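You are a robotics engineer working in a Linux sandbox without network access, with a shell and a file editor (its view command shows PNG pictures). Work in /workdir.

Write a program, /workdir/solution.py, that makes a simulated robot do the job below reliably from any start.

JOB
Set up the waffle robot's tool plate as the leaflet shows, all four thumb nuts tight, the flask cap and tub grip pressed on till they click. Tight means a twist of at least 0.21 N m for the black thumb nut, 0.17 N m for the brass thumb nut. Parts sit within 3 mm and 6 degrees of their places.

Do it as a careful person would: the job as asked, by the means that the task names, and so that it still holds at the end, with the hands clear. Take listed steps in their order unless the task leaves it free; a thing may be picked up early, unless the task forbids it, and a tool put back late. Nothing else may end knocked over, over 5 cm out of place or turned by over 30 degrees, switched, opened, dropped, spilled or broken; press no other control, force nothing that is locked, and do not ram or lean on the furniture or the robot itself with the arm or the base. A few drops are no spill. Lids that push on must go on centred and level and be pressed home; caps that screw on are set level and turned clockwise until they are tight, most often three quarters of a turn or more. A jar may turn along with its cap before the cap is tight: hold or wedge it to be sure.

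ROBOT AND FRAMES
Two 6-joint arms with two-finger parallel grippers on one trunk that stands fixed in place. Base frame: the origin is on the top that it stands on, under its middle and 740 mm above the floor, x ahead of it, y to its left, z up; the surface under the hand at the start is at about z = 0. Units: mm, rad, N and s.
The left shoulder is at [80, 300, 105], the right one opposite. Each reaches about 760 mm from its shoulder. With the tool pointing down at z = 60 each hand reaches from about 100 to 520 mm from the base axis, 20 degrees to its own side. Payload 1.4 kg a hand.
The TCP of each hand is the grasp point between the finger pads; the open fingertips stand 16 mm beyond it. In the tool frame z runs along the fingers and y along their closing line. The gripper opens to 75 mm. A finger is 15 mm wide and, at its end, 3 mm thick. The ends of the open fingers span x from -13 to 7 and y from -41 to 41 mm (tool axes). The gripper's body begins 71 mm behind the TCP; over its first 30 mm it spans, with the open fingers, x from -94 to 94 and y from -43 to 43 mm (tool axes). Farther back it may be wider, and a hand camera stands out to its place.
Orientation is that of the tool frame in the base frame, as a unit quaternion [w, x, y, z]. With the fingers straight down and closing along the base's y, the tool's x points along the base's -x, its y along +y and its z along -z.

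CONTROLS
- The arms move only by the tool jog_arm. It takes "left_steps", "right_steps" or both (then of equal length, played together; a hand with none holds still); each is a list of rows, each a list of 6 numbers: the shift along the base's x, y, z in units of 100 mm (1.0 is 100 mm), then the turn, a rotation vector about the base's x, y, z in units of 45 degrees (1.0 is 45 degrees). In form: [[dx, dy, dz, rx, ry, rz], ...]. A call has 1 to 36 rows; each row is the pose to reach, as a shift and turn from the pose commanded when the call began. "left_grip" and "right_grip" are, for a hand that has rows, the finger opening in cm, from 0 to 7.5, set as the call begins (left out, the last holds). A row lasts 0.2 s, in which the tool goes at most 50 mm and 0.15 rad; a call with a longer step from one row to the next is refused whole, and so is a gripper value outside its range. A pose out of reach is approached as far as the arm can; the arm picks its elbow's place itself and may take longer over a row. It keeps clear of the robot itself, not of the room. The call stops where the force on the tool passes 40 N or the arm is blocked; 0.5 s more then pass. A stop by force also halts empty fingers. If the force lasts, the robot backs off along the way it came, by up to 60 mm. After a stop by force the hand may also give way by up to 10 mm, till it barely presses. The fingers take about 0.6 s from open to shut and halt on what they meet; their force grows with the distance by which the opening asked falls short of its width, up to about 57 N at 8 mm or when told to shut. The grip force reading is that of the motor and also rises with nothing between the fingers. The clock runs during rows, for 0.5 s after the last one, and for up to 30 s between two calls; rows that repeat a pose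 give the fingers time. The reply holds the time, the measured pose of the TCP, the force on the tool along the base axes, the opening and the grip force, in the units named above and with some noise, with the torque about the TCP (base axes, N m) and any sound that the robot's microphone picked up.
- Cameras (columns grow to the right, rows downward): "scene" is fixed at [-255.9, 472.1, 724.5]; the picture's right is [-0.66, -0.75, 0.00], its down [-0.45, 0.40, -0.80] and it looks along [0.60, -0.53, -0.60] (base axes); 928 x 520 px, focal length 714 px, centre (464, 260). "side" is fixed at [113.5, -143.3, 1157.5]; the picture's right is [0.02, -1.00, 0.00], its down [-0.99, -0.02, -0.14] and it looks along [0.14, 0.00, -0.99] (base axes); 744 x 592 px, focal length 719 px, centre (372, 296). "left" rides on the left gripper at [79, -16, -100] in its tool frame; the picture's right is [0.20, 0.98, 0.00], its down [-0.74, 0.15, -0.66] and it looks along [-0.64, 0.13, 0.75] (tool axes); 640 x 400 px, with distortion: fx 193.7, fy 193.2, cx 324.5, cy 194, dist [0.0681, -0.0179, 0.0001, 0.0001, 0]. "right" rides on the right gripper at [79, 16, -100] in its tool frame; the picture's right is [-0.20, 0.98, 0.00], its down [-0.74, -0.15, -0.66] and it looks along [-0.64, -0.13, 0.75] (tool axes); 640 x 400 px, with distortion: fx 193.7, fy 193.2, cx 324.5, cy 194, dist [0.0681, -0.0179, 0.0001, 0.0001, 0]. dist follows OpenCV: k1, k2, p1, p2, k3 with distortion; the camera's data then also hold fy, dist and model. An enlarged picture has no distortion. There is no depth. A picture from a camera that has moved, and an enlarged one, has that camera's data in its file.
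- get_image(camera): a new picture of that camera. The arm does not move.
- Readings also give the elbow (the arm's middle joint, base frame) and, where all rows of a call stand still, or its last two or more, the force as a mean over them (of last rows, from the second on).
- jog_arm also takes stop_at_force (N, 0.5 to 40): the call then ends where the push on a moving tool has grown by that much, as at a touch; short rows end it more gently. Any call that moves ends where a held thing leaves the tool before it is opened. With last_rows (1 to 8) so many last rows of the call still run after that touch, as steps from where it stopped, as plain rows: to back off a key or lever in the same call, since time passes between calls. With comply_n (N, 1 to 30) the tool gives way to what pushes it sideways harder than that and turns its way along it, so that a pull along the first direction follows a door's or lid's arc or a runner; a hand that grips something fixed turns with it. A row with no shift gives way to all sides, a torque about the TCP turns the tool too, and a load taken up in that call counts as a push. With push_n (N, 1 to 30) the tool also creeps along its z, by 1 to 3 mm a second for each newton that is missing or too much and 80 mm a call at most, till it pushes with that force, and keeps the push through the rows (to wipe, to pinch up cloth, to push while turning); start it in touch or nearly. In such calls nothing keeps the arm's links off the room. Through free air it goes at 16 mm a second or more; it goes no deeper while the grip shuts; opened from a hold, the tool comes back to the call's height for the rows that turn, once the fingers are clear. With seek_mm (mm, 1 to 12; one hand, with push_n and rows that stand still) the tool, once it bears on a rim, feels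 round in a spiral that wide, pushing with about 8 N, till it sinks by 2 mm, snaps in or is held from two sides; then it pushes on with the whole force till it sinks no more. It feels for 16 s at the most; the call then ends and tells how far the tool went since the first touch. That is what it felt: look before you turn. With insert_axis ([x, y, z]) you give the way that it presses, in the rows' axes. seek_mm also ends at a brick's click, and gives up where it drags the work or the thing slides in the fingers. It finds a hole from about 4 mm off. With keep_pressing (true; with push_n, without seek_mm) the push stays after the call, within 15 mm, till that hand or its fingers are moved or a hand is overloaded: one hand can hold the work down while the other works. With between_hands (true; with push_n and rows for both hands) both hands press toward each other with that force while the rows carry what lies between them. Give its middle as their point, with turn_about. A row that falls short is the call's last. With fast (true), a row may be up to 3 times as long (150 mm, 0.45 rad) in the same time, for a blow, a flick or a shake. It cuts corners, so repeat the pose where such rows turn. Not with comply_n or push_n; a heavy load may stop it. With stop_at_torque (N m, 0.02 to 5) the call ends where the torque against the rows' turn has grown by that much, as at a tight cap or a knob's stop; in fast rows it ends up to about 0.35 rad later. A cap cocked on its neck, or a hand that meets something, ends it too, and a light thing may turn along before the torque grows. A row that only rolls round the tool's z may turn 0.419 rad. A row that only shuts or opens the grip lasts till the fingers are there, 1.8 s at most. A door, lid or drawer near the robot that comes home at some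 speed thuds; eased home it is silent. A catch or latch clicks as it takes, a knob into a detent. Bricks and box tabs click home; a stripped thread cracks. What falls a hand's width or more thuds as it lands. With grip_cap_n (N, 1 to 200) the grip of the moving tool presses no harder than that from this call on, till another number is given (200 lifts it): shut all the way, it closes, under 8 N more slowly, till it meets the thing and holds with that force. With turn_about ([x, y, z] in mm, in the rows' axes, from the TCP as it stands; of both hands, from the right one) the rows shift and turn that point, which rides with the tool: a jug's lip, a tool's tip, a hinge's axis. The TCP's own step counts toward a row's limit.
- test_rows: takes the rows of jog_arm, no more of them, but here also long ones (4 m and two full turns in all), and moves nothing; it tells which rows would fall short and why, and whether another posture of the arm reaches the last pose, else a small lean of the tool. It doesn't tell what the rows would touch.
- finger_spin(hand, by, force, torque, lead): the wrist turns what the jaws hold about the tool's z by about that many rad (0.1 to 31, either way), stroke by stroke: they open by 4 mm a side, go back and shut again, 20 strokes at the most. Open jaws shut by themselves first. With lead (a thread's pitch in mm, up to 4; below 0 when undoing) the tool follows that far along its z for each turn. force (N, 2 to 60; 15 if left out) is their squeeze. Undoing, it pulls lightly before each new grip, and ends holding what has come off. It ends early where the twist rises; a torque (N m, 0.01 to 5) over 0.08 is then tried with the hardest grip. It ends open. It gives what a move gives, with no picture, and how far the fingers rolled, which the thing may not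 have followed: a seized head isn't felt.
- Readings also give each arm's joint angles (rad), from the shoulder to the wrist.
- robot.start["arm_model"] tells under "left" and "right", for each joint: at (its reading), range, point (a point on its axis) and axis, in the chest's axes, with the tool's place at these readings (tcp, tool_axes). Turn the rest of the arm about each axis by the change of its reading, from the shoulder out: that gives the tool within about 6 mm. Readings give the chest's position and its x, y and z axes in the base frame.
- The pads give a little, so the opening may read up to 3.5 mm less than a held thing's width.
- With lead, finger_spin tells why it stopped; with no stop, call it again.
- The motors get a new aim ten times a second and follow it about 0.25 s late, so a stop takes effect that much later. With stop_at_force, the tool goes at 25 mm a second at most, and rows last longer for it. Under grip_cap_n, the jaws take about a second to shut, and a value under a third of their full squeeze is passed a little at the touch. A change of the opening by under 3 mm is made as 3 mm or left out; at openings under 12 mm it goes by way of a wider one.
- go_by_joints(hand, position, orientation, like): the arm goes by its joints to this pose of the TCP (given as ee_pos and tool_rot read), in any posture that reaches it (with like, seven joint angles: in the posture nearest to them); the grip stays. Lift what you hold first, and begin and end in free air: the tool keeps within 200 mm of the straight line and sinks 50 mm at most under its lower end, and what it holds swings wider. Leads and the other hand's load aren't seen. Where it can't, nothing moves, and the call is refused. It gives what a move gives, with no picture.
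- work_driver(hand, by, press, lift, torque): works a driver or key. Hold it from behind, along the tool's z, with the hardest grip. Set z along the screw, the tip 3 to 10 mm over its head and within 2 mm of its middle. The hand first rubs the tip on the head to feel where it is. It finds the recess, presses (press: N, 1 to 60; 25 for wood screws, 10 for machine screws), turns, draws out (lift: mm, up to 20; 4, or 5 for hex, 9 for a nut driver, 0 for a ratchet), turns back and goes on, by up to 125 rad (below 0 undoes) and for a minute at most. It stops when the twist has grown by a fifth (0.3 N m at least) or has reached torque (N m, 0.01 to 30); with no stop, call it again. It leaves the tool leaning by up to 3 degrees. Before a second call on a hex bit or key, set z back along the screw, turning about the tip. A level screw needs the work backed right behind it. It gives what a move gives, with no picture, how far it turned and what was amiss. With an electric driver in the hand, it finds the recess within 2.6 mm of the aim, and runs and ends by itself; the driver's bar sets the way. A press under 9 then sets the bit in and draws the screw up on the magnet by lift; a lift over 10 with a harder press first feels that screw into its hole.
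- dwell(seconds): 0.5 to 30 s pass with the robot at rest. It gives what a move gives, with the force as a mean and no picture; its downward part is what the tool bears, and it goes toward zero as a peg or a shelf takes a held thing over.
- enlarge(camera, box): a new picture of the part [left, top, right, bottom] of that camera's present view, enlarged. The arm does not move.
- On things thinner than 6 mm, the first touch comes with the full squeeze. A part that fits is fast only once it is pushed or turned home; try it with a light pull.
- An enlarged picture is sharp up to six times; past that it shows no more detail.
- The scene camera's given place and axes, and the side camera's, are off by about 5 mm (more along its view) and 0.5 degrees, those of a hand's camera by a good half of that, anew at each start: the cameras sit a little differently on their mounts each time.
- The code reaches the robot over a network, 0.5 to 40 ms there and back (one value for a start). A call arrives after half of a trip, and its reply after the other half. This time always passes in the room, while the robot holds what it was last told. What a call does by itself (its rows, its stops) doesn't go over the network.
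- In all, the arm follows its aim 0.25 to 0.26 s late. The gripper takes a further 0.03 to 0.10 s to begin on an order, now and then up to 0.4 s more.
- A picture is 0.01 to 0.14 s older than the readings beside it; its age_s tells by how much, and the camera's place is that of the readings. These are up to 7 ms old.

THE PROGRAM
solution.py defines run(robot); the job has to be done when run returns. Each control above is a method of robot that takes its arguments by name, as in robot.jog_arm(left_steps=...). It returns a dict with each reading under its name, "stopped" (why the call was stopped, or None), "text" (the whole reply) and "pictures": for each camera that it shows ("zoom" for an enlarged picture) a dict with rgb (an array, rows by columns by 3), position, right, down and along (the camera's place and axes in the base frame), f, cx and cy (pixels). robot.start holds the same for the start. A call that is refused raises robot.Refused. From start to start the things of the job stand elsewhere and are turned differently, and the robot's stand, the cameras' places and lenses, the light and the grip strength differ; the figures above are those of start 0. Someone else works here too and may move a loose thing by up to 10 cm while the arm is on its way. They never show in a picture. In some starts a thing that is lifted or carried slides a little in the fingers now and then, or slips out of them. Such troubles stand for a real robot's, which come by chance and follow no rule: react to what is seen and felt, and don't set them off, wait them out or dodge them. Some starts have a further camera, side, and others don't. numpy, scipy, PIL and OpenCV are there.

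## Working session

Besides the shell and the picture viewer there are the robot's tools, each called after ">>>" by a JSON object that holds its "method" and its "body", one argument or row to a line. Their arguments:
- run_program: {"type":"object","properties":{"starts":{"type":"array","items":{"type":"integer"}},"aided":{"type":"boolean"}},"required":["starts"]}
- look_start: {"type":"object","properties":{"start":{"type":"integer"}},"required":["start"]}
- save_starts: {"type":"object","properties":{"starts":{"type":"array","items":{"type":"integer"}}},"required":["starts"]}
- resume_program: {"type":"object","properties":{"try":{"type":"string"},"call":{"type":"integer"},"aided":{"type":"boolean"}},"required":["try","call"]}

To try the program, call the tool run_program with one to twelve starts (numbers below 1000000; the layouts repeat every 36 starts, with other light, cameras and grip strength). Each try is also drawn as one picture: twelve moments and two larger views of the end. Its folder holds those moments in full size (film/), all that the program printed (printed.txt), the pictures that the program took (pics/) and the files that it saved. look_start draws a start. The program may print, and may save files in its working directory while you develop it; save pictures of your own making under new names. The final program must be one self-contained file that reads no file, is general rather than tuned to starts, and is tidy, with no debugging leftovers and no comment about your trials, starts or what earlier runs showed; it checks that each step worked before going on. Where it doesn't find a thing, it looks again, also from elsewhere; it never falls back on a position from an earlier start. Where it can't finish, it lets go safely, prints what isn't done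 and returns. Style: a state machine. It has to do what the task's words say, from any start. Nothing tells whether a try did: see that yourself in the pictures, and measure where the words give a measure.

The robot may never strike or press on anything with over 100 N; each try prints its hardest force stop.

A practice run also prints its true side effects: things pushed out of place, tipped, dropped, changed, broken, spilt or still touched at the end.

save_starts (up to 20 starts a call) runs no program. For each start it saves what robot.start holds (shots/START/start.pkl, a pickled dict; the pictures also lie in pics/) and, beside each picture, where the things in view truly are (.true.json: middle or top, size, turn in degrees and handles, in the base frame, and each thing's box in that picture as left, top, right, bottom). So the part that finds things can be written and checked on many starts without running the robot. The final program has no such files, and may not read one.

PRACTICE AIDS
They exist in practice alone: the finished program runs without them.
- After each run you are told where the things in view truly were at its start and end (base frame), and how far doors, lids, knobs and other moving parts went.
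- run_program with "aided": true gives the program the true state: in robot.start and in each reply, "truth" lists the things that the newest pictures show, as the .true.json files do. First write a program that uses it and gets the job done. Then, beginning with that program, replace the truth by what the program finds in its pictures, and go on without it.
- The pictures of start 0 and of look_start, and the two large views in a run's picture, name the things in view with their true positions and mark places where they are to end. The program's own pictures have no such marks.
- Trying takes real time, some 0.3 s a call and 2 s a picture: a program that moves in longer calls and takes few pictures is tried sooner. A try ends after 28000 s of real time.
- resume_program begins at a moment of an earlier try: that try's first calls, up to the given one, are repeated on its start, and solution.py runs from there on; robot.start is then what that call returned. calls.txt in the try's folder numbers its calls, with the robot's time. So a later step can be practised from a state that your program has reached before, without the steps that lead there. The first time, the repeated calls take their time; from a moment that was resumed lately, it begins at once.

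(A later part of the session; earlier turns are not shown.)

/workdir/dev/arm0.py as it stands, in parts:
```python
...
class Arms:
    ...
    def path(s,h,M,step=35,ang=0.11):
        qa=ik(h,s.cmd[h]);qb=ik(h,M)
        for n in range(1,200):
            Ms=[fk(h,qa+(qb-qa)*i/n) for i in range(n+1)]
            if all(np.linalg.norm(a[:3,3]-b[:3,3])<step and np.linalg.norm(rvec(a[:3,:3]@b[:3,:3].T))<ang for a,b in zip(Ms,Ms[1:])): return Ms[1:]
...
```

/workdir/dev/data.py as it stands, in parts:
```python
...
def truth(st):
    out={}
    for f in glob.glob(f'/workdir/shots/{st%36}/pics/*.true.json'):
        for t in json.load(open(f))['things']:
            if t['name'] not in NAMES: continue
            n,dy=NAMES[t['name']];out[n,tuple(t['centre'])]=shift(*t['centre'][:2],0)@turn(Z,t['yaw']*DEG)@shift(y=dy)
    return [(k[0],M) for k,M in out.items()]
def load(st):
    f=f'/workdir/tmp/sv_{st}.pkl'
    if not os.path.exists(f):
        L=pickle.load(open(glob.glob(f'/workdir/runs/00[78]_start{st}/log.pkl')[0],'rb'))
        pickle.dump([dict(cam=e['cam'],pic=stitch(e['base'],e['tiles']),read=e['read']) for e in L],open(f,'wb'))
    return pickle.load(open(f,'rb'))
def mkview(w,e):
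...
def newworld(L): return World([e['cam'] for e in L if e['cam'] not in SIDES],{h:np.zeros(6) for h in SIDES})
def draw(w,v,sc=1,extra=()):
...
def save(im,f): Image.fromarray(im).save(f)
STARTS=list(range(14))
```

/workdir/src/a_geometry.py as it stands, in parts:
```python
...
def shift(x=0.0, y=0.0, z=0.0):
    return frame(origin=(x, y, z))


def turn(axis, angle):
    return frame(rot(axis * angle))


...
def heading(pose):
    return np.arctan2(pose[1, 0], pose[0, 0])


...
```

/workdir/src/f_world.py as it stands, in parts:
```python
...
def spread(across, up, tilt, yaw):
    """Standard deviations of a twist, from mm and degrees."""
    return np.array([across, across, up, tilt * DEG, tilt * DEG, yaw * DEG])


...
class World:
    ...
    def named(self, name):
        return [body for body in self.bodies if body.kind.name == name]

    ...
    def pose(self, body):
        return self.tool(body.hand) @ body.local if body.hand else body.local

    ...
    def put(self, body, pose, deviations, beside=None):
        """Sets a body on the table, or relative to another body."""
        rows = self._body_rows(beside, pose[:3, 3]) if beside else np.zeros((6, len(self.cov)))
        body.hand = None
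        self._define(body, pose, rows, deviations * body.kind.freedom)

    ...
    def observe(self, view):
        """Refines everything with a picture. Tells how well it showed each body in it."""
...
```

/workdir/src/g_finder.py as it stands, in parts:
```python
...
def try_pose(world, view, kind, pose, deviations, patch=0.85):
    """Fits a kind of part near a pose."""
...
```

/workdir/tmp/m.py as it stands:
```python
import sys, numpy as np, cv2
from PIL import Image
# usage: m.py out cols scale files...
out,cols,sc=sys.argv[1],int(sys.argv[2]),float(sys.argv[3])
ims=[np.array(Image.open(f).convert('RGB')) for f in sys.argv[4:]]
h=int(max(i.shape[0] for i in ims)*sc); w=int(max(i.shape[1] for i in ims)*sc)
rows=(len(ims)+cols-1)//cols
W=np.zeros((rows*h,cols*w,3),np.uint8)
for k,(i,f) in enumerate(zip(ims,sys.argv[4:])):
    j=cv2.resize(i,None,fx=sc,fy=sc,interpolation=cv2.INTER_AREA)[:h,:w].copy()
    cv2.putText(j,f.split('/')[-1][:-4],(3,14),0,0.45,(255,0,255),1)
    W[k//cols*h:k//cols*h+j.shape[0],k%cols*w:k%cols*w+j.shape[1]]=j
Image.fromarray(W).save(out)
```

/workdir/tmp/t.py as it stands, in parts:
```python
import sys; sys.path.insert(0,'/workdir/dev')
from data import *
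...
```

```bash
cd /workdir; cat > tmp/k.py <<'E'
import sys; sys.path.insert(0,'/workdir/dev')
from data import *
from g_finder import *
PY=dict(zip(STARTS,[-150,150,-250,-150,-250,-150,50,250,-250,-150,-150,-150,-150,150]))
dims=np.array([423.,157,260]);res=[]
for st in STARTS:
    L=load(st);w=newworld(L)
    for n,M in truth(st)+[('plate',shift(315,PY[st])@turn(Z,-np.pi/2))]:
        b=[b for b in w.named(n) if b.local is None][0];w.put(b,M,spread(.4,.05,.05,.5));b.loose=False
    vs=[]
    for i,e in enumerate(L[:2]):
        v=mkview(w,e);s=w.observe(v);vs.append(v)
        if st==3: print(' '.join(f'{b.kind.name}:{x:.2f}' for b,x in s.items()),w.errors[w.slots[v.camera]])
    o=[]
    for v in vs:
        s=try_pose(w,v,KINDS['leaflet'],w.named('plate')[0].local@shift(0,260),spread(25,1,.2,4))
        if s: o.append(f'{s.pose[:3,3]-(0,PY[st],0)} {heading(s.pose)/DEG:.1f} {s.support:.2f} {s.shown:.2f}');w.named('leaflet')[0].local=s.pose
        if st in(1,3): save(draw(w,v),f'tmp/p{st}{vs.index(v)}.png')
        w.named('leaflet')[0].local=None
    print(st,o)
E
python3 tmp/k.py; python3 tmp/m.py tmp/a.png 2 .45 tmp/p1[01].png tmp/p3[01].png
```

```text
0 ['[578.91   3.06  -1.7 ] -89.2 1.00 0.25', '[572.21   9.25  -0.33] -88.8 1.00 0.43']
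1 ['[569.54  80.65  -3.41] -93.5 0.98 1.00', '[567.74  85.95  -1.62] -93.4 1.00 0.80']
2 ['[572.07 -34.03  -3.71] -90.4 0.98 1.00', '[571.4  -41.36  -4.33] -90.6 1.00 0.87']
cradle:0.99 body:0.92 tub:0.81 plate:0.85 pull:0.83 dock:0.96 holder:0.97 brush:0.95 skewer:0.93 flask:0.90 skewer:0.83 [-5.23  3.55  3.07 -0.    0.   -0.01]
plate:0.93 dock:0.95 cradle:0.99 holder:0.99 body:0.96 pull:0.83 clamp:0.90 tub:0.94 flask:0.84 skewer:0.97 skewer:0.98 nut:0.95 nut:0.95 nut:0.94 brass:0.96 cap:0.98 [-3.12  0.66 -2.52 -0.    0.    0.  ]
3 ['[595.74  83.86  -2.35] -88.5 0.93 0.34', '[588.11  77.3   -1.3 ] -88.8 0.98 0.98']
4 ['[600.31 -18.9   -1.06] -86.6 1.00 0.44', '[592.05 -12.61  -1.69] -86.5 0.95 0.96']
5 ['[579.76 -17.68  -2.98] -90.8 0.99 0.83', '[574.8  -10.52  -0.18] -90.6 1.00 0.48']
6 ['[588.89   9.28  -2.18] -90.6 0.99 1.00', '[586.88  13.07  -1.94] -90.4 1.00 0.42']
7 ['[576.2    3.17  -0.77] -84.1 0.91 0.88', '[580.31  -1.51  -3.37] -84.4 0.97 0.80']
8 ['[556.81   4.22  -2.53] -89.9 0.97 1.00', '[554.5   -0.86   0.14] -90.1 0.99 0.51']
9 ['[561.7   -8.51  -3.57] -90.3 0.97 0.45', '[552.55  -0.8    5.4 ] -89.8 0.95 0.95']
10 ['[589.13  12.71   0.98] -91.9 0.98 0.21', '[550.41  26.36  -1.18] -90.8 1.00 0.65']
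11 ['[593.96  13.86  -5.07] -92.9 0.90 0.83', '[586.11   3.42  -0.49] -93.2 1.00 0.60']
12 ['[586.53  58.55  -3.05] -96.1 1.00 0.93', '[584.4   62.65  -1.19] -96.0 1.00 0.43']
13 ['[583.39  95.48  -3.15] -96.9 1.00 1.00', '[581.16 101.37  -2.26] -96.7 1.00 0.71']
```

View /workdir/tmp/a.png

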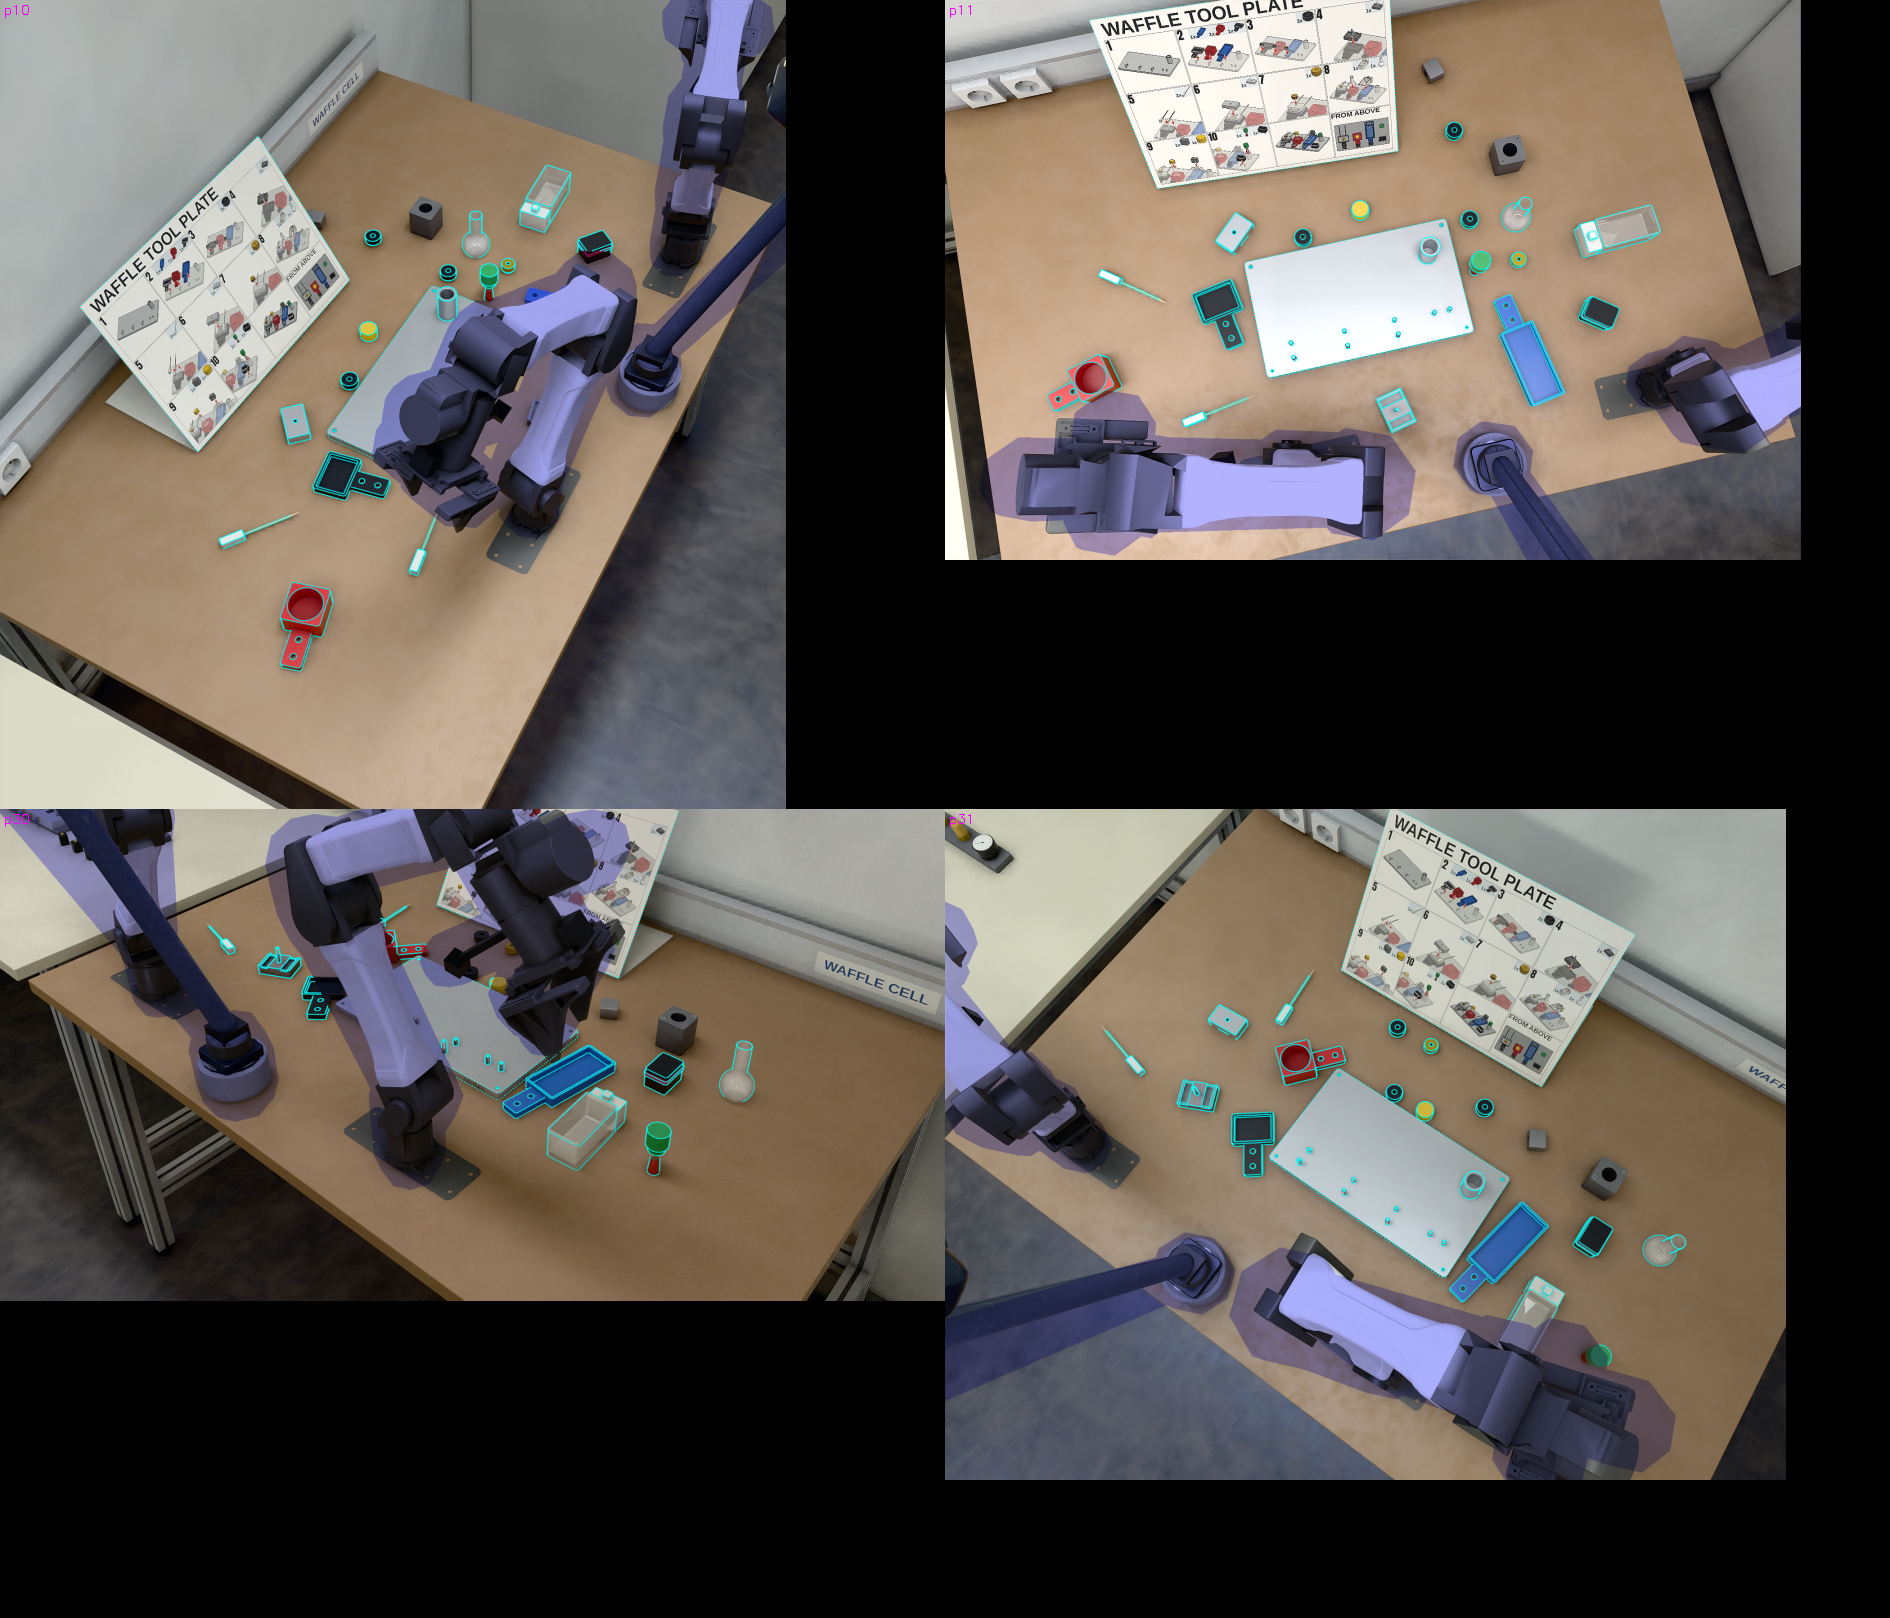

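```bash
cd /workdir; ls; ls src dev tmp runs; wc -l src/*.py dev/*.py; cat src/a_geometry.py src/b_kinematics.py
```

```text
dev
pics
runs
shots
solution.py
src
start0
tmp
dev:
__pycache__
arm0.py
cal0.py
data.py
fing0.py
fing1.py
fit0.py
fit1.py
hand0.py
kin.py
mod0.py
rect.py
vis.py

runs:
002_start0
003_start3
004_start0
005_start0
005_start14
006_start0
007_start0
007_start7
008_start1
008_start10
008_start11
008_start12
008_start13
008_start2
008_start3
008_start4
008_start5
008_start6
008_start8
008_start9

src:
a_geometry.py
b_kinematics.py
c_shapes.py
d_views.py
e_parts.py
f_world.py
g_finder.py

tmp:
a.png
b.png
f1.pkl
f2.pkl
fit0.pkl
fit1.pkl
h14.txt
hand_0.pkl
hand_14.pkl
k.py
l.py
leaf.png
leaf.py
m.py
mont.py
o_0_00.png
o_0_01.png
o_0_02.png
o_0_03.png
o_0_04.png
o_0_05.png
o_0_06.png
o_0_07.png
o_0_08.png
o_0_09.png
o_0_10.png
o_0_11.png
o_0_12.png
o_0_13.png
o_0_14.png
o_1_00.png
o_1_01.png
o_1_02.png
o_1_03.png
o_1_04.png
o_1_05.png
o_1_06.png
o_1_07.png
o_1_08.png
o_1_09.png
o_1_10.png
o_1_11.png
o_1_12.png
o_1_13.png
o_1_14.png
p0.png
p1.png
p10.png
p11.png
p2.png
p3.png
p30.png
p31.png
p4.png
p5.png
p6.png
p7.png
p8.png
p9.png
scene_0.png
scene_12.png
scene_16.png
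scene_4.png
scene_8.png
side_0.png
side_12.png
side_16.png
side_4.png
side_8.png
st.py
sv_0.pkl
sv_1.pkl
sv_10.pkl
sv_11.pkl
sv_12.pkl
sv_13.pkl
sv_2.pkl
sv_3.pkl
sv_4.pkl
sv_5.pkl
sv_6.pkl
sv_7.pkl
sv_8.pkl
sv_9.pkl
t.py
   92 src/a_geometry.py
   82 src/b_kinematics.py
  346 src/c_shapes.py
  276 src/d_views.py
   50 src/e_parts.py
  262 src/f_world.py
  146 src/g_finder.py
   34 dev/arm0.py
   35 dev/cal0.py
   44 dev/data.py
   29 dev/fing0.py
   43 dev/fing1.py
   61 dev/fit0.py
   22 dev/fit1.py
   45 dev/hand0.py
   60 dev/kin.py
   68 dev/mod0.py
   26 dev/rect.py
  159 dev/vis.py
 1880 total
"""Sets up the waffle robot's tool plate as its leaflet shows.

The parts are found by fitting edge models to the cameras' pictures. One Kalman filter holds
their poses together with the errors of both arms and of all cameras, and every picture refines
it. A planner picks grasps and stopovers, and a state machine takes the parts through the
leaflet's steps, checking each one. Lengths are in mm and angles in rad.
"""
import itertools
from dataclasses import dataclass, field

import cv2
import numpy as np
from scipy.spatial import ConvexHull
from scipy.spatial.transform import Rotation

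# ---------------------------------------------------------------------------------- geometry

DEG = np.pi / 180
X, Y, Z = np.eye(3)


def rot(vector):
    """The rotation matrix of a rotation vector."""
    return cv2.Rodrigues(np.array(vector, float))[0]


def rotvec(matrix):
    """The rotation vector of a rotation matrix or of a pose."""
    return Rotation.from_matrix(matrix[..., :3, :3]).as_rotvec()


def frame(rotation=np.eye(3), origin=(0, 0, 0)):
    pose = np.eye(4)
    pose[:3, :3], pose[:3, 3] = rotation, origin
    return pose


def shift(x=0.0, y=0.0, z=0.0):
    return frame(origin=(x, y, z))


def turn(axis, angle):
    return frame(rot(axis * angle))


def inv(pose):
    rotation = pose[:3, :3].T
    return frame(rotation, -rotation @ pose[:3, 3])


def apply(pose, points):
    return np.asarray(points, float) @ pose[:3, :3].T + pose[:3, 3]


def nudged(pose, twist):
    """The pose shifted by twist[:3] and turned about its own origin by twist[3:]."""
    return frame(rot(twist[3:]) @ pose[:3, :3], pose[:3, 3] + twist[:3])


def twist_between(start, end):
    """The twist that nudges one pose into another."""
    return np.r_[end[:3, 3] - start[:3, 3], rotvec(end[:3, :3] @ start[:3, :3].T)]


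def lever(offset):
    """Takes a twist about one point to the same motion about the point at this offset."""
    x, y, z = offset
    matrix = np.eye(6)
    matrix[:3, 3:] = [[0, z, -y], [-z, 0, x], [y, -x, 0]]
    return matrix


def both(rotation):
    """Turns both halves of a twist into other axes."""
    return np.kron(np.eye(2), rotation[:3, :3])


def heading(pose):
    return np.arctan2(pose[1, 0], pose[0, 0])


def norm(vectors):
    return np.linalg.norm(vectors, axis=-1)


def unit(vectors):
    return vectors / (norm(vectors)[..., None] + 1e-12)


def grid(*axes):
    """All combinations of the values on the axes, one in each row."""
    return np.stack(np.meshgrid(*axes, indexing='ij'), -1).reshape(-1, len(axes)).astype(float)
from a_geometry import *

# -------------------------------------------------------------------------------- kinematics
# The joints are counted as yaw, shoulder, elbow, pitch, swing and roll. With all at zero the
# upper arm stands upright, the forearm points ahead and the fingers point down.

SIDES = {'left': 1, 'right': -1}
FINGERS_DOWN = np.diag([-1.0, 1.0, -1.0, 1.0])
JOINT_AXES = np.array([Z, Y, Y, Y, X, Z])
UPPER_ARM, FOREARM, WRIST, TCP = 264.0, (245.0, 0.0, 60.0), 74.0, (-44.0, 0.0, -166.3)
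LINKS = np.array([(0, 0, 0), (20, 0, 0), (0, 0, UPPER_ARM), FOREARM, (0, 0, -WRIST), (0, 0, 0)])
JOINT_LOW = np.array([-2.58, -1.536, -1.536, -3.107, -1.536, -2.059])
JOINT_HIGH = np.array([2.58, 2.059, 1.483, -0.035, 1.536, 2.059])
FLANGE = shift(*TCP) @ FINGERS_DOWN


def shoulder(hand):
    return np.array([60.0, 300.0 * SIDES[hand], 105.0])


def link_frames(hand, joints):
    """The frames of the six links and of the tool."""
    frames = [shift(*shoulder(hand))]
    for axis, link, angle in zip(JOINT_AXES, LINKS, joints):
        frames.append(frames[-1] @ frame(rot(axis * angle), link))
    return frames[1:] + [frames[-1] @ FLANGE]


def tool_pose(hand, joints):
    return link_frames(hand, joints)[-1]


def solve_joints(hand, poses, offsets=0.0):
    """The joint readings for one or many tool poses, and how far they keep from their limits."""
    links = poses @ inv(FLANGE)
    x, y, z = np.moveaxis(links[..., :3, 3] - shoulder(hand), -1, 0)
    yaw = np.arctan2(y, x)
    cos, sin = np.cos(yaw)[..., None], np.sin(yaw)[..., None]
    ahead = cos * links[..., 0, :3] + sin * links[..., 1, :3]
    aside = cos * links[..., 1, :3] - sin * links[..., 0, :3]
    swing = np.arcsin(np.clip(-aside[..., 2], -1, 1))
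    roll = np.arctan2(aside[..., 0], aside[..., 1])
    pitch = np.arctan2(ahead[..., 2], links[..., 2, 2])
    out = np.hypot(x, y) - LINKS[1, 0] + WRIST * np.sin(pitch)
    up = z + WRIST * np.cos(pitch)
    forearm = norm(FOREARM)
    cosine = (out ** 2 + up ** 2 - UPPER_ARM ** 2 - forearm ** 2) / (2 * UPPER_ARM * forearm)
    bend = np.arccos(np.clip(cosine, -1, 1))
    lean = np.arctan2(out, up) - np.arctan2(forearm * np.sin(bend),
                                            UPPER_ARM + forearm * np.cos(bend))
    elbow = bend - np.arctan2(FOREARM[0], FOREARM[2])
    joints = np.stack([yaw, lean, elbow, pitch - lean - elbow, swing, roll], -1) - offsets
    spare = np.minimum(joints - JOINT_LOW, JOINT_HIGH - joints).min(-1)
    return joints, np.minimum(spare, (bend - 20 * DEG) / 3)


def gravity_torques(frames):
    """Roughly what the arm's own weight asks of each joint (N m)."""
    masses = ((1.2, (0, 0, 132)), (1.0, (120, 0, 50)), (0.4, (0, 0, 0)), (0.4, (0, 0, 0)),
              (0.7, (-10, 0, -70)))
    torques, weight, moment = np.zeros(6), 0.0, np.zeros(3)
    for joint in range(5, 0, -1):
        mass, centre = masses[joint - 1]
        weight += mass
        moment += mass * apply(frames[joint], centre)
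        arm = moment - weight * frames[joint][:3, 3]
        axis = frames[joint][:3, :3] @ JOINT_AXES[joint]
        torques[joint] = 9.81e-3 * (axis[1] * arm[0] - axis[0] * arm[1])
    return torques


def read_pose(reply, hand):
    rotation = Rotation.from_quat(np.roll(reply[hand + '_tool_rot'], -1)).as_matrix()
    return frame(rotation, reply[hand + '_ee_pos'])


def camera_mount(hand):
    """The hand camera's frame (right, down, along) in the tool frame."""
    side = SIDES[hand]
    along = unit(np.array([-0.6428, 0.1333 * side, 0.7543]))
    down = unit(np.cross(along, (0.203 * side, 0.9792, 0)))
    return frame(np.c_[np.cross(down, along), down, along], (78.7, -16.3 * side, -99.7))
```

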